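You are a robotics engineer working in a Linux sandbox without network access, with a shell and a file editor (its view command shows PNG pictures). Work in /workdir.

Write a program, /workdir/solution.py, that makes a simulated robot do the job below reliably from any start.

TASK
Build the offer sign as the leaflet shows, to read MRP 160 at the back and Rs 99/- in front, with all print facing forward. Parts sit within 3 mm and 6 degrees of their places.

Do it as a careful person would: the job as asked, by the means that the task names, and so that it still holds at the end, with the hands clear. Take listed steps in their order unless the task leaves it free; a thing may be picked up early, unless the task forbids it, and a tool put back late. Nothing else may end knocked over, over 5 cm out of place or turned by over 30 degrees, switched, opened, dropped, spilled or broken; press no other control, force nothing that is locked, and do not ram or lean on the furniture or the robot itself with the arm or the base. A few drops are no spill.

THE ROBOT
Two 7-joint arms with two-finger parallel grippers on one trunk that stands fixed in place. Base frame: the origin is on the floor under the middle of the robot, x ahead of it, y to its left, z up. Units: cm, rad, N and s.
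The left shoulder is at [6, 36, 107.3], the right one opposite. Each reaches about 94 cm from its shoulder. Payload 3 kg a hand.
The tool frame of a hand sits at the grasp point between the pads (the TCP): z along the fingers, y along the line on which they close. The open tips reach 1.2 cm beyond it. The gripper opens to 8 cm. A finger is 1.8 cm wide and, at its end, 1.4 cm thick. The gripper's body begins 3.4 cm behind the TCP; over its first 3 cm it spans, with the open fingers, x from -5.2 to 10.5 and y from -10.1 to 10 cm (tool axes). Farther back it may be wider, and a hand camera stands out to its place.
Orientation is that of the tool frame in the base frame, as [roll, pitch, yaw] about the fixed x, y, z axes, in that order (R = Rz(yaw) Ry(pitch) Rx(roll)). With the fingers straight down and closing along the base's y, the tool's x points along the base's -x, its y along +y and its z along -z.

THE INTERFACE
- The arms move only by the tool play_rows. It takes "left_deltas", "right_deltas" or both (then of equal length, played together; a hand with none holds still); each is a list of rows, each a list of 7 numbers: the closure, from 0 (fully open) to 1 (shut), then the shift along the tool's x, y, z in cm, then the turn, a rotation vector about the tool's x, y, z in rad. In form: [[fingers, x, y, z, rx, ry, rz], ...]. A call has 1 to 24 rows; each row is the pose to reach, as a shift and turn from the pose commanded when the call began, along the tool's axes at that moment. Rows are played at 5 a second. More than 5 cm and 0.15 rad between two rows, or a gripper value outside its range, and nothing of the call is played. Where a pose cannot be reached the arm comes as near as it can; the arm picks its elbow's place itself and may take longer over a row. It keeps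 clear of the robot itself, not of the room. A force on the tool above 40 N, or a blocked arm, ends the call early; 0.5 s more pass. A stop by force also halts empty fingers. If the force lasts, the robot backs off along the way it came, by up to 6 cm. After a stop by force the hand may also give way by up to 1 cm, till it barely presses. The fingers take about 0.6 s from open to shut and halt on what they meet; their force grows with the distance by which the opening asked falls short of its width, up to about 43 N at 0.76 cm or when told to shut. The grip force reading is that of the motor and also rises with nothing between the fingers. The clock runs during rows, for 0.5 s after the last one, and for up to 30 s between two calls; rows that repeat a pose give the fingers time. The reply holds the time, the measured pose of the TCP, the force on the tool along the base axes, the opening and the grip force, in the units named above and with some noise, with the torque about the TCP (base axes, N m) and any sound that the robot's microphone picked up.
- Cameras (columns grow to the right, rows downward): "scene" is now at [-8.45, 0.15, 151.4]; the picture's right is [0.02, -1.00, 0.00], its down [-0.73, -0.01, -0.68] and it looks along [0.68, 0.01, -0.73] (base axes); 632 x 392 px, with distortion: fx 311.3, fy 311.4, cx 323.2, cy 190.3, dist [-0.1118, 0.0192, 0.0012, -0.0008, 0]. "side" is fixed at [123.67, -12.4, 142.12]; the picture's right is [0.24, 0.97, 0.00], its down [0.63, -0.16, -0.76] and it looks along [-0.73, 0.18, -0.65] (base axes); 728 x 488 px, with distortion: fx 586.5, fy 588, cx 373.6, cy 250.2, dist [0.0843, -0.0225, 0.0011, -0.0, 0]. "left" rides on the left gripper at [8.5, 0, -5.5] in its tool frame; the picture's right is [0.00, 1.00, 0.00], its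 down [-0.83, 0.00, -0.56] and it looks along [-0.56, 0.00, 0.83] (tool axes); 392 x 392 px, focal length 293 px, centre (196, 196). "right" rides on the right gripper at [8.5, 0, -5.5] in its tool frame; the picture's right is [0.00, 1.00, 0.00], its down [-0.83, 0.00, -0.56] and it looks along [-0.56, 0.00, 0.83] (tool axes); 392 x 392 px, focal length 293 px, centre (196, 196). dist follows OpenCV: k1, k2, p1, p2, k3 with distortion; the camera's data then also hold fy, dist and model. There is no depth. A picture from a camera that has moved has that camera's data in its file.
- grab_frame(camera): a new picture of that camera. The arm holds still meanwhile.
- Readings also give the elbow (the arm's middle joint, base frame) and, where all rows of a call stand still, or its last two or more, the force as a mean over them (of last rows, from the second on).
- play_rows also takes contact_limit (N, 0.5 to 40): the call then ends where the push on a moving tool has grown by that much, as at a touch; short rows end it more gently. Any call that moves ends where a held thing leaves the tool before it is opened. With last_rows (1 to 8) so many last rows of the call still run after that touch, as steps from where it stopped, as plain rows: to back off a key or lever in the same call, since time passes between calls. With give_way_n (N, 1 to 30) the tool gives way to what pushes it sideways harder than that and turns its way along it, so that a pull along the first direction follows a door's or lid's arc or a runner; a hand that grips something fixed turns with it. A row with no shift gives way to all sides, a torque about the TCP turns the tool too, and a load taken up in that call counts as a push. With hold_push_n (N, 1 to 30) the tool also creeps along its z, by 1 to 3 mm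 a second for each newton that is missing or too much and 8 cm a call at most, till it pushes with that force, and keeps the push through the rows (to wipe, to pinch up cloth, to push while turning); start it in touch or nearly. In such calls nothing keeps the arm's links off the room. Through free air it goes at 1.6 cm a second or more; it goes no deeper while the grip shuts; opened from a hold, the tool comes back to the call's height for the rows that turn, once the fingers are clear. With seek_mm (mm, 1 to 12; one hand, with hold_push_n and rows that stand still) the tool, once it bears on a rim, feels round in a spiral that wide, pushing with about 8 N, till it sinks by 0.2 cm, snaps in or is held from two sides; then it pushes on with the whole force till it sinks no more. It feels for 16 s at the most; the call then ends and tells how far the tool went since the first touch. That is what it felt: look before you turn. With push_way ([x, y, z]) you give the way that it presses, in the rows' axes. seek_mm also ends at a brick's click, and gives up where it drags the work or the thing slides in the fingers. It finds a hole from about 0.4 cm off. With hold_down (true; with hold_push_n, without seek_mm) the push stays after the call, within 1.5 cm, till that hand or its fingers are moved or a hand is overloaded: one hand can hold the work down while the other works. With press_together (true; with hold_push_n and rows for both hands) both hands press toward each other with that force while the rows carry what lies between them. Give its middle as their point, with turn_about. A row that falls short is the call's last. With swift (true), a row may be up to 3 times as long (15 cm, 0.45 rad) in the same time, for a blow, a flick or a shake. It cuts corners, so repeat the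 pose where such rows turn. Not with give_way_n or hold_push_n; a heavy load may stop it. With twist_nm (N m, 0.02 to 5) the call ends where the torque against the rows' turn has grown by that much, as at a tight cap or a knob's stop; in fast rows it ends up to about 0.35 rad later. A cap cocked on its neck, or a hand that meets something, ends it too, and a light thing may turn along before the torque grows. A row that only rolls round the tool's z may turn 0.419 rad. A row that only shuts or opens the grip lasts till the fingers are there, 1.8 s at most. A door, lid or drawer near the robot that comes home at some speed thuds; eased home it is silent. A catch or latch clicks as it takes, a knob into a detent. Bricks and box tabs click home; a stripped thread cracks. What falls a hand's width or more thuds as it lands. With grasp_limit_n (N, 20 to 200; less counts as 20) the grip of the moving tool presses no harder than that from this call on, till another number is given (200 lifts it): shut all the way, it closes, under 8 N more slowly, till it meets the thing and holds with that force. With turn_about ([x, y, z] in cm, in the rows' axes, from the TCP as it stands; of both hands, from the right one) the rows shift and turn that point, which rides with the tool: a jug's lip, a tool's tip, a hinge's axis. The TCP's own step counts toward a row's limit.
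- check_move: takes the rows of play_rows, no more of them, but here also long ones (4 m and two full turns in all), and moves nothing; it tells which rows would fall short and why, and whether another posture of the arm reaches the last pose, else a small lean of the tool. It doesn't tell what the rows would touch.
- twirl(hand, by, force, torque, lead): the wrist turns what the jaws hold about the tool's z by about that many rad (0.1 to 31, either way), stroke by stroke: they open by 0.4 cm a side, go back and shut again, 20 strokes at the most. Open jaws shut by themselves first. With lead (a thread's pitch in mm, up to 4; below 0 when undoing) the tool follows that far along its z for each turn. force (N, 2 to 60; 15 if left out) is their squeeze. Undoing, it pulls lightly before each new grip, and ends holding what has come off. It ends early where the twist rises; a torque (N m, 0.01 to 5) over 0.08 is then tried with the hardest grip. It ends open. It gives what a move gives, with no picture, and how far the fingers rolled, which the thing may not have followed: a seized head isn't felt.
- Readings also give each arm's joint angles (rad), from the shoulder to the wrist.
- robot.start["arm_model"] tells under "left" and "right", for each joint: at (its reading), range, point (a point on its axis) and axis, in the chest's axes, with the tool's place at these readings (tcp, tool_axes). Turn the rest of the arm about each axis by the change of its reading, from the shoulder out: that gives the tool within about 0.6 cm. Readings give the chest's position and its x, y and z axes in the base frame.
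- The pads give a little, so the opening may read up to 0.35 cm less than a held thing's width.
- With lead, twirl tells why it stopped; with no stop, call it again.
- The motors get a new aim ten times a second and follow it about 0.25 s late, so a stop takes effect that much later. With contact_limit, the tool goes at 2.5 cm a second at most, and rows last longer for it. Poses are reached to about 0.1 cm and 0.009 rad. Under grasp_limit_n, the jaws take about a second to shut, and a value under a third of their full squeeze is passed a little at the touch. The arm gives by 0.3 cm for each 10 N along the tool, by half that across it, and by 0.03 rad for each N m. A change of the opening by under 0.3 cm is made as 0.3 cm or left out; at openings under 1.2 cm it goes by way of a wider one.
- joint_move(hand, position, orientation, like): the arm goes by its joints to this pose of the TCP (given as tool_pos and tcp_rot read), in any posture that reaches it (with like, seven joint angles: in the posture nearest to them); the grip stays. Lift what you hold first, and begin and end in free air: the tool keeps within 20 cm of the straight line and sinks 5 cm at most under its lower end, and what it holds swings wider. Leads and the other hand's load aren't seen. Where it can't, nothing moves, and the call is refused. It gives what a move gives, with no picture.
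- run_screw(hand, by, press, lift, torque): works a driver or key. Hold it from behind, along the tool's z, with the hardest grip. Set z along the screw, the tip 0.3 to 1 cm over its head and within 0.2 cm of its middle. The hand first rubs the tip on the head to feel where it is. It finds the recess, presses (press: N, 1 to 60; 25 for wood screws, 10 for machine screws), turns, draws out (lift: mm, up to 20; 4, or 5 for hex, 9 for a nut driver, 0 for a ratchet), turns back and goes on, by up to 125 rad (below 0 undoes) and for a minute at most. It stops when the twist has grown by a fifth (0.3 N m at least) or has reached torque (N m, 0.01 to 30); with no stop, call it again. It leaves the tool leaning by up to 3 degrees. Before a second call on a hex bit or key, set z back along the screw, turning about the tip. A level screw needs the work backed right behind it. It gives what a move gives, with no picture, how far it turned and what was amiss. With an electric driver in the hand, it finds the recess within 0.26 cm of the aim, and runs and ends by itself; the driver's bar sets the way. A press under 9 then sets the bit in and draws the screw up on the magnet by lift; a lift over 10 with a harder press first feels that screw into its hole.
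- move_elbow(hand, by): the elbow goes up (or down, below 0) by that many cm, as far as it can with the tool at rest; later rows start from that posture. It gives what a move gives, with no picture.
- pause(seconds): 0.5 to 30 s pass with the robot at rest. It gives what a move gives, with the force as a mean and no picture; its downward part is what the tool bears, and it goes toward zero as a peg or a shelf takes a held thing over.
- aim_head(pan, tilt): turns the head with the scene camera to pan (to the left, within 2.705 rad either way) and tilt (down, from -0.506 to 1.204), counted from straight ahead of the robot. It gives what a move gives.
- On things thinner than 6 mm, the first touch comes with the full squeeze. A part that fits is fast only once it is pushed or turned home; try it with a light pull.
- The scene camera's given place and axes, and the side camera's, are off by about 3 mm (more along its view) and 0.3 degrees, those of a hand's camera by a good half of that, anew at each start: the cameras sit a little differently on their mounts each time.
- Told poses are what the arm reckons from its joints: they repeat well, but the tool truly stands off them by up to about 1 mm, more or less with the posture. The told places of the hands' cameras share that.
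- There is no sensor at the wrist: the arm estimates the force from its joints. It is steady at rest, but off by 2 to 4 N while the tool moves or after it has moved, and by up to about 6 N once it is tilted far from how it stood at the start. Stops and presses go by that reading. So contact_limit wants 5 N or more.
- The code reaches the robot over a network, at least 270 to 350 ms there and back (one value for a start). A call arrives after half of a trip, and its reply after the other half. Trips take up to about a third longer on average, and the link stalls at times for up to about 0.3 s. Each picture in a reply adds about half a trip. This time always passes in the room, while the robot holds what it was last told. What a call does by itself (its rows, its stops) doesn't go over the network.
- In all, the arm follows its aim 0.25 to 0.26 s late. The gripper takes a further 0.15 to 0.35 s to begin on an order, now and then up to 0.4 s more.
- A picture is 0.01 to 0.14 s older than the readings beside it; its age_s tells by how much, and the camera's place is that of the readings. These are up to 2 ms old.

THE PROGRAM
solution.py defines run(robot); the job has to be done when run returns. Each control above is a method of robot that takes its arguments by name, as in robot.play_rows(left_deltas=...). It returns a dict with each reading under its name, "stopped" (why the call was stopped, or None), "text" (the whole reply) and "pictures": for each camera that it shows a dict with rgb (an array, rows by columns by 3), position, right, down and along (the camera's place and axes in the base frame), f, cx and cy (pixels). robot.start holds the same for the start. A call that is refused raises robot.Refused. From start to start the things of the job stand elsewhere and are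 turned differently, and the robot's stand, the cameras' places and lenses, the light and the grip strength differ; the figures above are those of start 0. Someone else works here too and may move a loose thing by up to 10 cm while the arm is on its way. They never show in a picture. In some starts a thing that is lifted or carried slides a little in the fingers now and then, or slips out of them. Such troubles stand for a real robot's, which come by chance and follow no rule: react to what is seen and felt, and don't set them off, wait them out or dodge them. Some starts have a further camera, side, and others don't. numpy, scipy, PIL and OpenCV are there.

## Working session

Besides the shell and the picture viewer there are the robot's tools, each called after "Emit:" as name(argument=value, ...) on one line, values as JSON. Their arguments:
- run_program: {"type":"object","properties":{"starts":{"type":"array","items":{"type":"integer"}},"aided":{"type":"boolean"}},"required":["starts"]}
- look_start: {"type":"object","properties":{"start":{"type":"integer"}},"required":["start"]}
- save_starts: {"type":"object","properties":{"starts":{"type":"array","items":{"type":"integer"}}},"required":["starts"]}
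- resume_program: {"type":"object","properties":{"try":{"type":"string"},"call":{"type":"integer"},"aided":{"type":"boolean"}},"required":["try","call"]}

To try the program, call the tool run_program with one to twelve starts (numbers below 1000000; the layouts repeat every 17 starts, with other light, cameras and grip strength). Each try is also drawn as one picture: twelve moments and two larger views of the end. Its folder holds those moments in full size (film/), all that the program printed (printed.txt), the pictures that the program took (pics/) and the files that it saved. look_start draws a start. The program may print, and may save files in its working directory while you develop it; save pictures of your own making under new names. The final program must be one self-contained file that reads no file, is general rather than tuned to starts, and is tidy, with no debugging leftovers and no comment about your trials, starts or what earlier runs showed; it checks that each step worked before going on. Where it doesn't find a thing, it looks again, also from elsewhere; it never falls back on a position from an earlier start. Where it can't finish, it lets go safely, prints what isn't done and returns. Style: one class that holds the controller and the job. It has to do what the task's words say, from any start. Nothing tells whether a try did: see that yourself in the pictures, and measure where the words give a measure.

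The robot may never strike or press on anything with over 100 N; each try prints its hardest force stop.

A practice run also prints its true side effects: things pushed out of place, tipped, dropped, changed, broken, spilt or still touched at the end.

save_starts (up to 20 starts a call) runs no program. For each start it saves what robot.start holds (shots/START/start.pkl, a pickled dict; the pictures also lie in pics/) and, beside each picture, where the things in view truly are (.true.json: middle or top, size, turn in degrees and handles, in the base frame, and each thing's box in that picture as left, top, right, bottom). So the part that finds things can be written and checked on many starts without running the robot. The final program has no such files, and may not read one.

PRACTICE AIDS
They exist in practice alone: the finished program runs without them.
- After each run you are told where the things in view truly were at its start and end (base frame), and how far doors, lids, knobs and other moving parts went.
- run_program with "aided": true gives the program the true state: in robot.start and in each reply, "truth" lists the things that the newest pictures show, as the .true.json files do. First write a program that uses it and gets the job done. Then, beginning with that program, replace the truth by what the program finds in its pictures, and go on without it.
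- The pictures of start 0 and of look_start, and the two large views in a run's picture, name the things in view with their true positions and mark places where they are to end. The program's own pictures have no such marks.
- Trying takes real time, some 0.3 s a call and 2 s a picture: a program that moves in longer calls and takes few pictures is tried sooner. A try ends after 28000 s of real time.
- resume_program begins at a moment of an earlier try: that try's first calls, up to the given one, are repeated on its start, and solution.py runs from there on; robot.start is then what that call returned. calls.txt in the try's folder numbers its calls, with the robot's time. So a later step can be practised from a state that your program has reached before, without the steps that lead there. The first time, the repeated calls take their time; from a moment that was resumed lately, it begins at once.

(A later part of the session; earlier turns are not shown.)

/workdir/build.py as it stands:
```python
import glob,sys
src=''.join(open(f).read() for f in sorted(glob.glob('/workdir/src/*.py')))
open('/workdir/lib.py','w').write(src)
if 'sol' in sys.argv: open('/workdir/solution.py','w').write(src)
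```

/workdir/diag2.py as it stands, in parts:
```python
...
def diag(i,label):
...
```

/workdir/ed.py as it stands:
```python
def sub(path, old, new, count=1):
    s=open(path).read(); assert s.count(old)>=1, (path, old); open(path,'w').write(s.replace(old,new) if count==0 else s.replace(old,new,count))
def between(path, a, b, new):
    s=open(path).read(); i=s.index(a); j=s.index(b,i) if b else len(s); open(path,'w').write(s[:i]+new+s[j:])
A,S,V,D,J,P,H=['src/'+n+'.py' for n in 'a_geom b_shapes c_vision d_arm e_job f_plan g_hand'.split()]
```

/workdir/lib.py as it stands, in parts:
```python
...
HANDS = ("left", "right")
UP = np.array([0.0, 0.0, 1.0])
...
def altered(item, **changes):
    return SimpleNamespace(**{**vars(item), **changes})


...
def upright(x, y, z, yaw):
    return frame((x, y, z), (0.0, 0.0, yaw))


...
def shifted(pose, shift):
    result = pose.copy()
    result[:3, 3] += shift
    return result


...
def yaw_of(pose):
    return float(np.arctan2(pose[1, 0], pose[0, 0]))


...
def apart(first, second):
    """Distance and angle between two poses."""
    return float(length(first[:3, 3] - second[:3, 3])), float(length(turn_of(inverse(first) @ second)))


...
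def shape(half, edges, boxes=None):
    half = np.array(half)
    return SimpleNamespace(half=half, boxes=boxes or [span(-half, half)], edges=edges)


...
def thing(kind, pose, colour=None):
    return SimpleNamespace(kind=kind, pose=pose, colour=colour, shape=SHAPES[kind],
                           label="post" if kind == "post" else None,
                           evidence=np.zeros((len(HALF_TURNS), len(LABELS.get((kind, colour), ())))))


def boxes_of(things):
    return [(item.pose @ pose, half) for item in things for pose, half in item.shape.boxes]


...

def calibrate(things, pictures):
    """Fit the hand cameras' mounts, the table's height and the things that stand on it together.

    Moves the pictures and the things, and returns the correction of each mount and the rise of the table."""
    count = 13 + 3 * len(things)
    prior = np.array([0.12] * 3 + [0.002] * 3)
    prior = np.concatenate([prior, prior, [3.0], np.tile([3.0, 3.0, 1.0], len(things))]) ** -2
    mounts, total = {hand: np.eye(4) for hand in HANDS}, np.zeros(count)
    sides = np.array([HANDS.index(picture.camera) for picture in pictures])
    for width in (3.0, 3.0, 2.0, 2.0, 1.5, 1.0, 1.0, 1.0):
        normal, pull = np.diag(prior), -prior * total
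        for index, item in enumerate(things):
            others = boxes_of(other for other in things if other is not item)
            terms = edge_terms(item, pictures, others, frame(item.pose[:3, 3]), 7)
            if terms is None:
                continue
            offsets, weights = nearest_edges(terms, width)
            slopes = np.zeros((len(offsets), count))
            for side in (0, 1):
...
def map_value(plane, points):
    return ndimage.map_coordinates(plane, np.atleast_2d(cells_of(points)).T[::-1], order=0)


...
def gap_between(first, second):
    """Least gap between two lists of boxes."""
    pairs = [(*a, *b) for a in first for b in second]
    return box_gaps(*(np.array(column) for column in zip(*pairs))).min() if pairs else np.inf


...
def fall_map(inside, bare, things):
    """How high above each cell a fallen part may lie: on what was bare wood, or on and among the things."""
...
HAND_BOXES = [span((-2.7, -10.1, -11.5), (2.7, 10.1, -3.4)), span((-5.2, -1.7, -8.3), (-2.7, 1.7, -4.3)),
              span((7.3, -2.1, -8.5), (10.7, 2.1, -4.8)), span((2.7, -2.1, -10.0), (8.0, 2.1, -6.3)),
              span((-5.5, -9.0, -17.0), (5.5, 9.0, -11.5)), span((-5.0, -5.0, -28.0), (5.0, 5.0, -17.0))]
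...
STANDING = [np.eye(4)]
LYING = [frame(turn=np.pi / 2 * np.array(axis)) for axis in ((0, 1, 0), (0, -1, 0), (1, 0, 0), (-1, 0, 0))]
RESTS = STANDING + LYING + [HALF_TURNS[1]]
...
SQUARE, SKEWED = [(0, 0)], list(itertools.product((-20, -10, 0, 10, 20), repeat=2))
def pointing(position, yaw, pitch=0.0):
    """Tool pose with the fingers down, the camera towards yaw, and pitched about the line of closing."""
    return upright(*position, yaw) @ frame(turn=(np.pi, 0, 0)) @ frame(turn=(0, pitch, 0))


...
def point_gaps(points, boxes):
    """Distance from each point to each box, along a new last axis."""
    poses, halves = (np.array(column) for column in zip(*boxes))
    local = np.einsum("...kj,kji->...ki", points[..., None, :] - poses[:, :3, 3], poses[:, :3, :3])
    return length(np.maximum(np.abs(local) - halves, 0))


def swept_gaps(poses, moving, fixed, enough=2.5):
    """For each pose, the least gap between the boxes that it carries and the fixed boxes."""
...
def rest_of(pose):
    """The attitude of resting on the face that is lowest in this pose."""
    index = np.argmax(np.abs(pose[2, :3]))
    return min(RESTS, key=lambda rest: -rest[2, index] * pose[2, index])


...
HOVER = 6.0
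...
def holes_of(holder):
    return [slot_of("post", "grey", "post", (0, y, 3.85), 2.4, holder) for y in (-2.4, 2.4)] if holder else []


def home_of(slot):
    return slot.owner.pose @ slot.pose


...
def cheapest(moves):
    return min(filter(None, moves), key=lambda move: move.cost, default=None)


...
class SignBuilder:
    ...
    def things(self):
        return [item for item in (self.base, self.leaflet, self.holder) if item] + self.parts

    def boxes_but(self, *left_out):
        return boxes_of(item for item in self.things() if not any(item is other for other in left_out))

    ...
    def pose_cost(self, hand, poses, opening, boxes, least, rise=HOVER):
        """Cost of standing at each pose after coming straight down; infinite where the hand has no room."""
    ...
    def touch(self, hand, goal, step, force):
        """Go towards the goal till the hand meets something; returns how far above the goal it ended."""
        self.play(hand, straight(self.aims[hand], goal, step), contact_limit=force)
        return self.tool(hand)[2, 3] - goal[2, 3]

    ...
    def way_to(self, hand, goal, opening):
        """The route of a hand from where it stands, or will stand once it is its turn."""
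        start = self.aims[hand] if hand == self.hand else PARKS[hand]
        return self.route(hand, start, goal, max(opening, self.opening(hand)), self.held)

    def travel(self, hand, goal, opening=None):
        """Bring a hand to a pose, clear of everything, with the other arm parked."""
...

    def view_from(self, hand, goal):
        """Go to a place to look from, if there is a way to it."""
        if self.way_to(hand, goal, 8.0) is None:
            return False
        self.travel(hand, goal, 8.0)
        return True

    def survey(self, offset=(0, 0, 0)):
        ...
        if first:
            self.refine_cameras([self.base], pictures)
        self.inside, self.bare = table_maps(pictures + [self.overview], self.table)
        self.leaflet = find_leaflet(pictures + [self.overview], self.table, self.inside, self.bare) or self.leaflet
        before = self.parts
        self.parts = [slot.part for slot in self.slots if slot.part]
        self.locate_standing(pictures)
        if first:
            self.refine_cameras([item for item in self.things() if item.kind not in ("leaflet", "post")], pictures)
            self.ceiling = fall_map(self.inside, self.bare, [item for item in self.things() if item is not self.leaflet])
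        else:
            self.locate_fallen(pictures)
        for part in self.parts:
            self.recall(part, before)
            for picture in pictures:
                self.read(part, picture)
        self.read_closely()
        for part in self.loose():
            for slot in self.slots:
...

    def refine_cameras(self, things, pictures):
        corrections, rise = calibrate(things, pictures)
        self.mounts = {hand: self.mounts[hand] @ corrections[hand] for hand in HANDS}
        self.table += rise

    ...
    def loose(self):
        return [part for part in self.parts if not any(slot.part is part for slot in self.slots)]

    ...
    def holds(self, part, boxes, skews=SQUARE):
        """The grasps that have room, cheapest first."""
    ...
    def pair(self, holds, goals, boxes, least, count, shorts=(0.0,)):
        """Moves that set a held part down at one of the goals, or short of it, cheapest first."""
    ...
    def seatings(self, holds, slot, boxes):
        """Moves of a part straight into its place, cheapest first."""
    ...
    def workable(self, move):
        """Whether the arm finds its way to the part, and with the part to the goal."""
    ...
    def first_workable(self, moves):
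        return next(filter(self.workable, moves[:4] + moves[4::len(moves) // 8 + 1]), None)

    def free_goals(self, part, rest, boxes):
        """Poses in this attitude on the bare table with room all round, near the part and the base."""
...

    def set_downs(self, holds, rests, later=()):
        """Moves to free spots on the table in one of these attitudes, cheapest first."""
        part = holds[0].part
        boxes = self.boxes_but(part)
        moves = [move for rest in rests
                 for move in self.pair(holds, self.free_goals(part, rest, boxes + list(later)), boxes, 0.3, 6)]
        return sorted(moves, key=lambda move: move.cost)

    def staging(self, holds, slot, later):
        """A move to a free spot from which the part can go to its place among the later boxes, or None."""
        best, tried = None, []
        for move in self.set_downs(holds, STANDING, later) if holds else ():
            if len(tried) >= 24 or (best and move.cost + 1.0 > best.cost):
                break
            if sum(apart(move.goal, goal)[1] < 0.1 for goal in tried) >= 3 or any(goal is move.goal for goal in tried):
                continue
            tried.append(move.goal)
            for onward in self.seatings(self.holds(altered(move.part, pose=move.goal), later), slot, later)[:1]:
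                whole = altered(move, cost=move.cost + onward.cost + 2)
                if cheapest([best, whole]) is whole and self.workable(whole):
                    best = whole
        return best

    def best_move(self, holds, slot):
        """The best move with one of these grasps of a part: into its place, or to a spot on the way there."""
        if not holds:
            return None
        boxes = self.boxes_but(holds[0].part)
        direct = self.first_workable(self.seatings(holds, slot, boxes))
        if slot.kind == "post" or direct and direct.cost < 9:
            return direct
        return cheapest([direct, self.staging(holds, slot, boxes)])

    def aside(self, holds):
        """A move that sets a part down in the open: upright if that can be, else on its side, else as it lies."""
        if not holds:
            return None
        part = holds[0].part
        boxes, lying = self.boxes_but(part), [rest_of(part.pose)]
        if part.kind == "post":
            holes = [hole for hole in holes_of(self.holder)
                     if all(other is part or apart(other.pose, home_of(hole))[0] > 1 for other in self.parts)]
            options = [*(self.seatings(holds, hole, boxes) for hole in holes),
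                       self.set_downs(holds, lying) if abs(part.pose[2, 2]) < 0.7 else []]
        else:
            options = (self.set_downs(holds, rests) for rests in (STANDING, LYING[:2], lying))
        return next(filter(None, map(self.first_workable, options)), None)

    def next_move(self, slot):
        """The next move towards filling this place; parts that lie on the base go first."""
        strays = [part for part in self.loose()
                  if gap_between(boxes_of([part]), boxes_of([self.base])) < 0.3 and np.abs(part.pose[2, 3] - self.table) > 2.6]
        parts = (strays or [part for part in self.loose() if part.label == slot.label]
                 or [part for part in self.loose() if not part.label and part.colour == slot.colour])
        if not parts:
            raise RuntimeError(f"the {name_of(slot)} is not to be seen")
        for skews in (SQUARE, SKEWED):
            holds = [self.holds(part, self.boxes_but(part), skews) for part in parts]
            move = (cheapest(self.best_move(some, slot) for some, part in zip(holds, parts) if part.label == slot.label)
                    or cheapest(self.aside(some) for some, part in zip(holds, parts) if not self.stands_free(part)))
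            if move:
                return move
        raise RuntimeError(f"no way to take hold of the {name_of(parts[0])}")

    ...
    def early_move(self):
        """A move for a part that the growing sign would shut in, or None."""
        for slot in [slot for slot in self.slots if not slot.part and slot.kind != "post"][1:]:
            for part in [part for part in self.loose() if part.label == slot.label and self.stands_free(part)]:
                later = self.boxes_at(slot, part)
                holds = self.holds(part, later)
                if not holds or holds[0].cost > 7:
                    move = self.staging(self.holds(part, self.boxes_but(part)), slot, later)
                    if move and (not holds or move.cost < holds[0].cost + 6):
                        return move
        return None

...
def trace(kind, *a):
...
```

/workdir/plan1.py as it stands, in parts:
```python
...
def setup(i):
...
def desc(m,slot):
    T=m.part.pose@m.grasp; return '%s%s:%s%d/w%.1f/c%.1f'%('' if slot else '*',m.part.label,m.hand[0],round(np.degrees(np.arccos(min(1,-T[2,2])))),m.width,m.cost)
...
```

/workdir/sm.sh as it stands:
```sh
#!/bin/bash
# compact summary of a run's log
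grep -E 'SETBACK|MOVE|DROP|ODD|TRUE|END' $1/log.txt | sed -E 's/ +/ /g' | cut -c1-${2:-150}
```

```bash
cd /workdir && ./sm.sh runs/019_start35 125 | sed -E 's/<- .*//' | uniq -f1 | head -52; for s in 37 40; do echo == $s; ./sm.sh runs/019_start$s 110 | grep -A4 DROP | grep -v SETBACK; done
```

```text
 91.2 MOVE MRP left to slot w1.80 cost 0.8 lean 0->0
 119.9 MOVE 1 left to slot w1.80 cost 0.8 lean 0->0
 148.0 MOVE 6 right to slot w1.80 cost 1.1 lean 0->0
 184.5 MOVE 0 right to slot w1.80 cost 0.7 lean 0->0
 210.1 MOVE Rs left to slot w2.80 cost 2.3 lean 0->0
 248.7 MOVE 9 left to slot w1.80 cost 5.1 lean 0->0
 266.9 DROP 9 [38.5 -3.5 83.9]
 270.6 SETBACK the part slipped out of the fingers 
 332.4 ODD block yellow 9 [29.9 -8.2 75.4] up[-0.00 -1.00 -0.00] err [0.04 -0.01 0.48] yaw 0.1 tilt 90.0/90
 332.4 TRUE yellow nine block [29.9, -8.2, 74.9] 90
 332.4 MOVE 9 right to slot w1.80 cost 4.7 lean 0->0
 374.5 MOVE 9 left to table [63.0 -9.0 75.3] w2.80 cost 4.2 lean 0->0
 401.5 DROP 9 [54.7 -8.9 85.6]
 405.1 SETBACK the part slipped out of the fingers 
 467.6 ODD block yellow 9 [54.7 -10.1 75.4] up[-0.00 -1.00 0.00] err [0.06 -0.03 0.46] yaw -0.3 tilt 90.0/90
 467.6 TRUE yellow nine block [54.6, -10.1, 74.9] 90
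 467.6 MOVE 9 left to table [60.0 -12.0 75.3] w4.60 cost 3.9 lean 0->0
 518.1 MOVE 9 left to table [66.0 -9.0 75.3] w2.80 cost 2.8 lean 0->0
 538.1 SETBACK the part slipped out of the fingers 
 604.9 ODD block yellow 9 [65.6 -9.6 75.4] up[0.00 -1.00 0.00] err [0.07 -0.02 0.48] yaw 0.1 tilt 90.0/90
 604.9 TRUE yellow nine block [65.5, -9.6, 74.9] 90
 604.9 MOVE 9 right to table [63.0 -3.0 75.3] w2.80 cost 2.7 lean 0->0
 628.3 SETBACK the yellow block 9 is not where it should be 
 691.9 ODD block yellow 9 [59.2 -7.9 75.3] up[-0.00 -1.00 0.00] err [-0.01 -0.03 0.42] yaw -0.6 tilt 90.0/90
 691.9 TRUE yellow nine block [59.2, -7.9, 74.9] 90
 691.9 MOVE 9 left to table [66.0 -6.0 75.3] w4.60 cost 3.6 lean 0->0
 719.8 SETBACK the yellow block 9 lies badly in the fingers 
 785.8 ODD block yellow 9 [59.2 -8.1 75.4] up[-0.00 -1.00 0.00] err [-0.01 -0.05 0.46] yaw -0.8 tilt 90.0/90
 785.8 TRUE yellow nine block [59.2, -8.1, 74.9] 90
 785.8 MOVE 9 right to table [63.0 -12.0 75.3] w4.60 cost 3.6 lean 0->0
 817.0 SETBACK the yellow block 9 lies badly in the fingers 
 880.7 ODD block yellow 9 [59.1 -8.1 75.3] up[0.00 -1.00 0.00] err [0.02 -0.02 0.44] yaw -0.7 tilt 90.0/90
 880.7 TRUE yellow nine block [59.1, -8.1, 74.9] 90
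 880.7 MOVE 9 left to table [66.0 -9.0 75.3] w4.60 cost 3.5 lean 0->0
 914.9 DROP 9 [61.2 -8.4 78.6]
 918.8 SETBACK the part slipped out of the fingers 
 983.2 ODD block yellow 9 [61.1 -8.4 75.4] up[-0.00 -1.00 0.00] err [0.04 -0.02 0.46] yaw -0.1 tilt 90.0/90
 983.2 TRUE yellow nine block [61.1, -8.4, 74.9] 90
 983.2 MOVE 9 right to table [69.0 -12.0 75.3] w2.80 cost 2.8 lean 0->0
1020.3 MOVE 9 left to table [66.0 -9.0 76.7] w2.80 cost 22.0 lean 30->60
1060.2 MOVE 9 right to slot w1.80 cost 4.2 lean 0->0
1097.2 MOVE /- left to slot w1.80 cost 4.5 lean 0->0
1134.1 MOVE post left to slot w1.20 cost 0.5 lean 0->0
1176.2 SETBACK the part slipped out of the fingers 
1237.2 ODD post grey post [58.5 3.8 75.0] up[-1.00 0.00 -0.00] err [0.08 -0.05 0.42] yaw -91.6 tilt 90.0/90
1237.2 TRUE sign post [58.4, 3.9, 74.6] 90
1237.2 SETBACK no way to take hold of the post 
1317.0 ODD post grey post [58.5 3.9 75.0] up[-1.00 0.00 -0.00] err [0.08 -0.03 0.42] yaw -90.5 tilt 90.0/90
1317.0 TRUE sign post [58.4, 3.9, 74.6] 90
1317.0 SETBACK no way to take hold of the post 
1391.4 ODD post grey post [58.5 3.9 75.0] up[-1.00 0.00 -0.00] err [0.06 -0.04 0.43] yaw -90.7 tilt 90.0/90
1391.4 TRUE sign post [58.4, 3.9, 74.6] 90
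== 37
 119.2 DROP MRP [62.0 -5.1 83.7]
 185.4 MOVE MRP right to slot w1.80 cost 2.4 lean 0->0
 234.4 MOVE 1 right to slot w1.80 cost 0.9 lean 0->0
 253.7 DROP 1 [57.1 3.8 84.0]
 324.1 ODD block white None [57.5 -1.3 74.9] up[0.00 1.00 -0.00] err [0.01 0.01 0.03] yaw 0.6 tilt 90.0/90
 324.1 ODD block yellow 9 [61.5 -4.9 74.9] up[0.00 -1.00 0.00] err [0.04 0.06 0.03] yaw -0.0 tilt 90.0/90
 324.1 TRUE white one block [57.5, -1.3, 74.9] 90
--
 359.0 DROP None [51.0 -6.0 77.1]
 429.9 ODD block white None [50.6 -6.5 74.9] up[0.00 1.00 -0.00] err [0.02 -0.01 0.04] yaw 0.4 tilt 90.0/90
 429.9 ODD block yellow 9 [61.5 -4.9 74.9] up[0.00 -1.00 0.00] err [0.04 0.08 0.05] yaw -0.4 tilt 90.0/90
 429.9 TRUE white one block [50.6, -6.5, 74.9] 90
== 40
 183.7 DROP 1 [49.5 -6.9 86.3]
 295.4 ODD block yellow None [90.2 13.8 75.9] up[0.00 -0.00 1.00] err [17.73 5.27 -0.40] yaw 94.8 tilt 0.0/0
 295.4 MOVE 1 left to slot w1.80 cost 1.3 lean 0->0
 340.5 MOVE 6 left to slot w1.80 cost 0.7 lean 0->0
--
 533.3 DROP 9 [60.0 -3.1 79.5]
 685.4 ODD header green None [51.0 23.5 76.8] up[-0.00 -0.00 1.00] err [-0.11 20.63 -0.32] yaw 172.2 tilt 0.3/
 685.4 ODD block green None [36.7 26.8 74.5] up[0.00 1.00 -0.00] err [-14.40 23.90 -2.60] yaw 77.8 tilt 90.0/0
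 685.4 ODD block yellow 9 [65.0 -2.0 74.5] up[0.00 -1.00 -0.00] err [-0.06 0.13 -0.39] yaw -0.1 tilt 90.0/90
--
 702.6 DROP 9 [67.5 -4.4 77.9]
 789.6 ODD block yellow 9 [67.4 -4.3 74.5] up[-0.00 -1.00 -0.00] err [-0.06 0.08 -0.40] yaw -0.0 tilt 90.0/90
 789.6 ODD block yellow None [91.8 13.9 76.0] up[-0.46 0.87 0.15] err [19.30 5.41 -0.28] yaw 89.5 tilt 81.1/0
 789.6 TRUE yellow nine block [67.5, -4.4, 74.9] 90
```

```bash
cd /workdir && cat > lg.sh <<'E'
#!/bin/bash
# lg.sh RUN t0 t1 : detailed log between two times
awk -v a=$2 -v b=$3 '$1>=a && $1<=b' runs/$1*/log.txt | grep -vE ' cand ' | sed -E "s/'push_way[^}]*//; s/ +/ /g; s/q\[[-0-9. ]{25,}\] e-?[0-9]+//; s/stopped in row/STOP/; s/\{'contact_limit': ([0-9]+)\}/c\1/; s/the force on the tool changed.*/touch/; s/ \. play//; s/ \. picture/ pic/" | cut -c1-${4:-150}
E
chmod +x lg.sh; grep SURVEY runs/019_start{35,37,40}/log.txt -m1 | cut -c1-170; ./lg.sh 019_start35 1146 1177; ./lg.sh 019_start35 528 539
```

```text
runs/019_start35/log.txt:  91.2 SURVEY table 74.44 left[-0.05 0.04 0.12][-0.0 -0.0 0.0] right[0.07 0.20 -0.01][-0.0 0.1 0.0]
runs/019_start37/log.txt: 100.1 SURVEY table 74.00 left[0.04 0.11 0.11][0.0 -0.0 0.1] right[0.08 0.04 -0.04][0.1 0.1 -0.0]
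runs/019_start40/log.txt: 108.8 SURVEY table 73.58 left[-0.05 -0.11 -0.02][0.2 -0.1 0.0] right[0.07 -0.21 -0.13][0.2 0.0 0.0]
1146.7 l 3 [64.46 14.86 83.00] o1.19 g31 F[-0 -0 -0]  
1148.3 l 4 [64.44 14.83 86.48] o1.19 g30 F[-0 2 -1]  
1148.3 pic 195
1148.3 hold post q[0.93] moved [-0.08 0.01 -0.05][0.4 0.4 0.0] err [-0.03 -0.07 0.42] yaw 0.1 tilt 0.5/0
1151.0 l 6 [56.42 11.44 90.46] o1.19 g30 F[1 1 1]  
1151.0 pic 196
1151.0 hold post q[0.98] moved [-0.08 0.01 -0.05][0.2 0.3 -0.0] err [-0.03 -0.08 0.39] yaw -0.5 tilt 0.2/0
1151.0 base q[0.95] moved [-0.01 -0.13 -0.03][0.0 -0.0 -0.1] err [-0.00 -0.07 0.41] yaw -0.6 tilt 0.0/0
1153.0 l 2 c10 [56.42 11.35 88.69] o1.19 g30 F[-0 1 1]  
1153.0 pic 197
1153.0 hold post q[0.93] moved [-0.04 -0.00 0.01][0.3 0.2 0.0] err [0.01 -0.07 0.39] yaw -0.5 tilt 0.2/0
1153.0 base q[0.95] moved [0.00 -0.13 -0.04][0.0 -0.0 -0.1] err [0.01 -0.07 0.41] yaw -0.6 tilt 0.0/0
1154.6 l 1 c10 [56.47 11.34 88.60] o1.19 g30 F[0 1 0]  
1157.8 l 12 c10 [56.39 11.31 85.20] o1.19 g30 F[-1 0 2]  
1157.8 inserted [-0.01 -0.03 0.04] [-0.10]
1159.4 l 3 [56.39 11.32 85.10] o2.48 g0 F[-0 0 0]  
1161.4 l 6 [56.36 11.35 91.06] o2.48 g0 F[-1 1 -0]  
1161.4 pic 198
1161.4 base q[0.92] moved [0.00 -0.13 -0.04][0.0 -0.0 -0.0] err [0.01 -0.07 0.41] yaw -0.5 tilt 0.0/0
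1161.4 sits post q[1.00] moved [0.00 -0.01 0.03][0.2 -0.2 0.0] err [-0.03 -0.08 0.49] yaw -15.5 tilt 0.3/0
1161.4 MOVE post left to slot w1.20 cost 0.5 lean 0->0
1164.6 l 5 [69.26 15.59 89.05] o2.48 g0 F[-1 1 0]  
1164.6 pic 199
1164.6 confirm post q[1.00] moved [-0.07 0.06 -0.00][-0.0 -0.0 0.0] err [0.01 0.05 0.54] yaw 0.1 tilt 0.0/0
1167.5 l 4 c8 [69.22 15.65 85.05] o2.48 g0 F[-0 2 0]  
1167.5 pic 200
1167.5 confirm post q[0.97] moved [-0.01 -0.01 -0.02][-0.0 -0.0 0.0] err [-0.00 0.03 0.51] yaw 0.1 tilt 0.1/0
1169.7 l 3 c8 [69.14 15.59 83.02] o2.48 g0 F[0 0 0]  
1169.7 pic 201
1169.7 confirm post q[0.95] moved [-0.01 -0.01 -0.01][-0.0 -0.0 0.0] err [-0.01 0.02 0.50] yaw 0.1 tilt 0.1/0
1171.9 l 3 [69.14 15.60 83.04] o1.19 g30 F[0 0 1]  
1173.5 l 4 [69.17 15.64 86.57] o1.19 g30 F[0 1 -0]  
1173.5 pic 202
1173.5 hold post q[0.98] moved [-0.00 0.04 -0.05][0.3 0.0 0.0] err [-0.03 0.01 0.40] yaw 0.4 tilt 0.3/0
1176.2 l 6 [61.67 7.83 90.58] o0.00 g23 F[-0 2 0]  STOP 6 (left hand): the held thing left the tool; the comman 
1176.2 SETBACK the part slipped out of the fingers <- build:1711 assemble:1675 carry_out:1644 put:1827 put:1616 travel:1096 follow:1023 play:1016
 528.0 l 5 c8 [60.10 -12.23 78.23] o4.23 g0 F[1 0 0]  
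 528.0 pic 94
 528.0 confirm 9 q[0.91] moved [-0.01 -0.02 -0.02][0.0 -0.0 -0.2] err [-0.02 -0.17 0.41] yaw -0.5 tilt 90.0/90
 530.1 l 3 c8 [60.05 -12.28 76.22] o4.23 g0 F[-0 1 0]  
 530.1 pic 95
 530.1 confirm 9 q[0.92] moved [0.01 -0.02 -0.03][0.0 -0.0 0.0] err [-0.01 -0.19 0.39] yaw -0.5 tilt 90.0/90
 532.5 l 3 [60.05 -12.27 76.24] o2.73 g30 F[-0 1 0]  
 533.8 l 2 [60.04 -12.28 77.53] o2.73 g30 F[0 0 -0]  
 533.8 pic 96
 533.8 hold 9 q[0.90] moved [-0.04 -0.02 -0.01][0.1 0.0 0.0] err [0.01 -0.12 0.39] yaw 0.4 tilt 89.9/90
 536.4 l 6 [63.39 -10.54 79.53] o2.73 g30 F[0 1 1]  
 538.1 l 5 [66.04 -8.99 78.95] o0.00 g21 F[0 0 1]  STOP 5 (left hand): the held thing left the tool; the comman 
 538.1 SETBACK the part slipped out of the fingers <- build:1711 assemble:1675 carry_out:1644 put:1827 put:1616 travel:1096 follow:1023 play:1016
```

```bash
cd /workdir && python - <<'E'
from ed import *
sub(V,'def calibrate(things, pictures):','def calibrate(things, pictures, rise=None):')
sub(V,'''    Moves the pictures and the things, and returns the correction of each mount and the rise of the table."""
    count = 13 + 3 * len(things)
    prior = np.array([0.12] * 3 + [0.002] * 3)
    prior = np.concatenate([prior, prior, [3.0], np.tile([3.0, 3.0, 1.0], len(things))]) ** -2
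    mounts, total = {hand: np.eye(4) for hand in HANDS}, np.zeros(count)
''','''    Moves the pictures and the things, and returns the correction of each mount and the rise of the table,
    which may be given."""
    count = 13 + 3 * len(things)
    prior = np.array([0.2] * 3 + [0.003] * 3)
    prior = np.concatenate([prior, prior, [3.0 if rise is None else 0.02], np.tile([3.0, 3.0, 1.0], len(things))]) ** -2
    mounts, total, wanted = {hand: np.eye(4) for hand in HANDS}, np.zeros(count), np.eye(count)[12] * (rise or 0.0)
''')
sub(V,'normal, pull = np.diag(prior), -prior * total','normal, pull = np.diag(prior), prior * (wanted - total)')
sub(J,'''            self.refine_cameras([item for item in self.things() if item.kind not in ("leaflet", "post")], pictures)
            self.ceiling = fall_map(self.inside, self.bare, [item for item in self.things() if item is not self.leaflet])
''','''            fixed = [item for item in self.things() if item is not self.leaflet]
            self.ceiling = fall_map(self.inside, self.bare, fixed)
            self.refine_cameras(fixed, pictures, self.feel_table())
''')
sub(J,'''    def refine_cameras(self, things, pictures):
        corrections, rise = calibrate(things, pictures)
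''','''    def feel_table(self):
        """How far the table lies above where it seems, by a light touch: sight alone leaves a few mm open."""
        hand, boxes = self.hand, self.boxes_but()
        goals = [pointing((*goal[:2, 3], self.table + 0.4), yaw_of(goal))
                 for goal in self.free_goals(thing("block", self.base.pose), np.eye(4), boxes)]
        costs = self.pose_cost(hand, np.array([shifted(goal, 2.0 * UP) for goal in goals]), 2.0, boxes, 1.0) if goals else []
        for index in np.argsort(costs, kind="stable")[:40:8]:
            goal = goals[index]
            if (np.isfinite(costs[index]) and swept_gaps(goal[None], HAND_BOXES, boxes)[0] > 0.3
                    and self.view_from(hand, shifted(goal, 2.0 * UP), 2.0)):
                rise = self.touch(hand, goal, 0.15, 7) - 0.8
                met = self.state["stopped"]
                trace("felt", rise, str(met)[:20], self.state[hand + "_wrist_force"])
                self.rise(hand, HOVER, 3.0)
                return rise if met and abs(rise) < 0.75 else None
        return None

    def refine_cameras(self, things, pictures, rise=None):
        corrections, rise = calibrate(things, pictures, rise)
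''')
sub(J,'''    def view_from(self, hand, goal):
        """Go to a place to look from, if there is a way to it."""
        if self.way_to(hand, goal, 8.0) is None:
            return False
        self.travel(hand, goal, 8.0)
''','''    def view_from(self, hand, goal, opening=8.0):
        """Go to a place to look from, if there is a way to it."""
        if self.way_to(hand, goal, opening) is None:
            return False
        self.travel(hand, goal, opening)
''')
between(P,'    def staging(','    def best_move(','''    def staging(self, holds, rests, later, onward):
        """A move to a free spot among the later boxes from which one of the onward moves can be made, or None."""
        best, tried = None, []
        for move in self.set_downs(holds, rests, later):
            if len(tried) >= 24 or (best and move.cost + 1.0 > best.cost):
                break
            if sum(apart(move.goal, goal)[1] < 0.1 for goal in tried) >= 2 or any(goal is move.goal for goal in tried):
                continue
            tried.append(move.goal)
            for second in onward(self.holds(altered(move.part, pose=move.goal), later), later)[:1]:
                whole = altered(move, cost=move.cost + second.cost + 2)
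                if cheapest([best, whole]) is whole and self.workable(whole):
                    best = whole
        return best

''')
between(P,'    def set_downs(','    def staging(','''    def set_downs(self, holds, rests, boxes, later=()):
        """Moves to free spots on the table in one of these attitudes, cheapest first."""
        moves = [move for rest in rests if holds
                 for move in self.pair(holds, self.free_goals(holds[0].part, rest, boxes + list(later)), boxes, 0.3, 8)]
        return sorted(moves, key=lambda move: move.cost)

''')
sub(P,'for move in self.set_downs(holds, rests, later):','for move in self.set_downs(holds, rests, self.boxes_but(holds[0].part), later) if holds else ():')
sub(P,'return cheapest([direct, self.staging(holds, slot, boxes)])','return cheapest([direct, self.staging(holds, STANDING, boxes, lambda some, later: self.seatings(some, slot, later))])')
sub(P,'move = self.staging(self.holds(part, self.boxes_but(part)), slot, later)','''move = self.staging(self.holds(part, self.boxes_but(part)), STANDING, later,
                                        lambda some, boxes: self.seatings(some, slot, boxes))''')
between(P,'    def aside(','    def next_move(','''    def uprights(self, holds, boxes):
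        """Moves that leave a part upright: a post in the holder, any other on the table."""
        if not holds or holds[0].part.kind != "post":
            return self.set_downs(holds, STANDING, boxes)
        holes = [hole for hole in holes_of(self.holder)
                 if point_gaps(home_of(hole)[:3, 3], boxes).min() > 0.5]
        return sorted((move for hole in holes for move in self.seatings(holds, hole, boxes)), key=lambda move: move.cost)

    def aside(self, holds):
        """A move that sets a part down in the open: upright, else such that it can be set upright next, else as it lies."""
        if not holds:
            return None
        part = holds[0].part
        boxes = self.boxes_but(part)
        lying = LYING[:2] if part.kind == "post" else [*LYING[:2], *(rest for rest in LYING[2:] + RESTS[-1:] if rest is rest_of(part.pose))]
        return (self.first_workable(self.uprights(holds, boxes)) or self.staging(holds, lying, boxes, self.uprights)
                or self.first_workable(self.set_downs(holds, lying, boxes)))

''')
E
python build.py; cat > mc.py <<'E'
# mc.py KIND n seed: random fallen poses near the carry paths; which can be held / brought on
from plan1 import *
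import lib
kind,n,seed=sys.argv[1],int(sys.argv[2]),int(sys.argv[3]); deep=len(sys.argv)>4
rng=np.random.default_rng(seed); cache={}; tot={}
import copy
def case():
    while True:
        i=int(rng.integers(17))
        if i not in cache: cache[i]=setup(i)
        B=copy.copy(cache[i]); B.parts=[altered(p) for p in B.parts]; B.slots=[altered(s) for s in B.slots]
        k=int(rng.integers(8)) if kind=='block' else 8+int(rng.integers(2)) if kind=='post' else 10
        for s in B.slots[:k]:
            p=[p for p in B.loose() if p.label==s.label][0]; p.pose=home_of(s); s.part=p
        s=B.slots[k]; p=[p for p in B.loose() if p.label==s.label][0]
        for _ in range(20):
            xy=p.pose[:2,3]+rng.random()*(home_of(s)[:2,3]-p.pose[:2,3])+rng.normal(size=2)*3
            rest=LYING[0] if kind=='post' else RESTS[rng.choice([3,4,3,4,3,4,1,2,5])] if kind=='block' else RESTS[rng.choice([3,4])]
            T=upright(*xy,74+np.abs(rest[2,:3])@p.shape.half,rng.random()*6.28)@rest
            if gap_between(boxes_of([altered(p,pose=T)]),B.boxes_but(p))>0.02 and map_value(B.inside,T[:3,3])>1.5: p.pose=T; return i,B,s,p
if __name__=='__main__':
  for _ in range(n):
    i,B,s,p=case(); t=time.time()
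    if deep:
        B.parts=[q for q in B.parts if q is p or q.label!=p.label or any(x.part is q for x in B.slots)]; r=''
        try:
            for _ in range(6):
                if s.part: break
                m=B.next_move(s); r+=' '+desc(m,m.slot is s)+('' if m.slot is s else 'H' if m.slot else 'r%d'%[k for k in range(6) if RESTS[k] is rest_of(m.goal)][0]); m.part.pose=m.goal; B.hand=m.hand; B.aims[m.hand]=shifted(m.goal@m.grasp,HOVER*UP)
                if m.slot is s: s.part=m.part
        except RuntimeError as e: r+=' FAIL'
        print(i,'ok ' if s.part else 'BAD',r,'t%.0f'%(time.time()-t),flush=True)
    else:
        r='square' if B.holds(p,B.boxes_but(p)) else 'skew' if B.holds(p,B.boxes_but(p),SKEWED) else 'none'
        tot[r]=tot.get(r,0)+1
  print(kind,tot)
E
(python mc.py block 80 0 > p1.txt & python mc.py post 80 0 > p2.txt; wait); cat p1.txt p2.txt; (python mc.py block 10 1 d > p1.txt 2>&1 & (python mc.py post 8 1 d; python mc.py header 4 1 d) > p2.txt 2>&1; wait); cat p1.txt p2.txt | cut -c1-150
```

```text
block {'square': 66, 'skew': 8, 'none': 6}
post {'none': 45, 'square': 25, 'skew': 10}
8 ok   *Rs:r0/w2.8/c21.3r3 *Rs:r30/w2.8/c20.2r0 Rs:l10/w2.8/c2.4 t8
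5 ok   *6:r0/w2.8/c20.8r3 *6:r30/w2.8/c18.5r0 6:r0/w1.8/c0.7 t8
0 ok   *9:r0/w2.8/c21.6r4 *9:r30/w2.8/c21.6r0 9:r0/w1.8/c3.8 t8
10 ok   *6:r0/w2.8/c21.6r4 *6:r30/w2.8/c18.5r0 6:r0/w1.8/c0.7 t7
14 ok   */-:l0/w3.4/c25.3r3 */-:r30/w2.8/c22.0r0 /-:r0/w1.8/c3.8 t10
7 ok   */-:r10/w5.2/c26.4r3 */-:r30/w2.8/c21.9r0 /-:r0/w1.8/c4.1 t11
7 BAD  FAIL t1
6 ok   *9:r0/w2.8/c21.2r3 *9:r30/w2.8/c21.6r0 9:r0/w1.8/c3.8 t10
9 BAD  FAIL t1
0 BAD  *Rs:r0/w1.8/c0.7r5 *Rs:r0/w1.8/c0.7r5 *Rs:r0/w1.8/c0.7r5 *Rs:r0/w1.8/c0.7r5 *Rs:r0/w1.8/c0.7r5 *Rs:r0/w1.8/c0.7r5 t42
block {}
4 BAD  FAIL t1
10 ok   *post:l10/w1.2/c21.1r1 post:r40/w1.2/c14.6 t9
9 ok   *post:r0/w1.5/c20.2r1 post:l40/w1.2/c14.6 t9
7 BAD  FAIL t1
9 ok   post:l20/w1.2/c17.6 t0
16 ok   *post:l0/w1.8/c21.6r1 post:r40/w1.2/c14.6 t14
6 BAD  FAIL t1
13 ok   *post:r0/w1.8/c21.3r1 post:r40/w1.2/c14.4 t13
post {}
11 ok   *BLEACH:r30/w6.2/c34.3r1 BLEACH:r40/w2.4/c13.1 t15
12 ok   BLEACH:r0/w6.2/c24.7 t0
9 ok   *BLEACH:r30/w6.2/c34.2r1 BLEACH:r40/w2.4/c13.1 t17
3 ok   *BLEACH:r30/w6.2/c31.4r1 BLEACH:r40/w2.4/c13.1 t10
header {}
```

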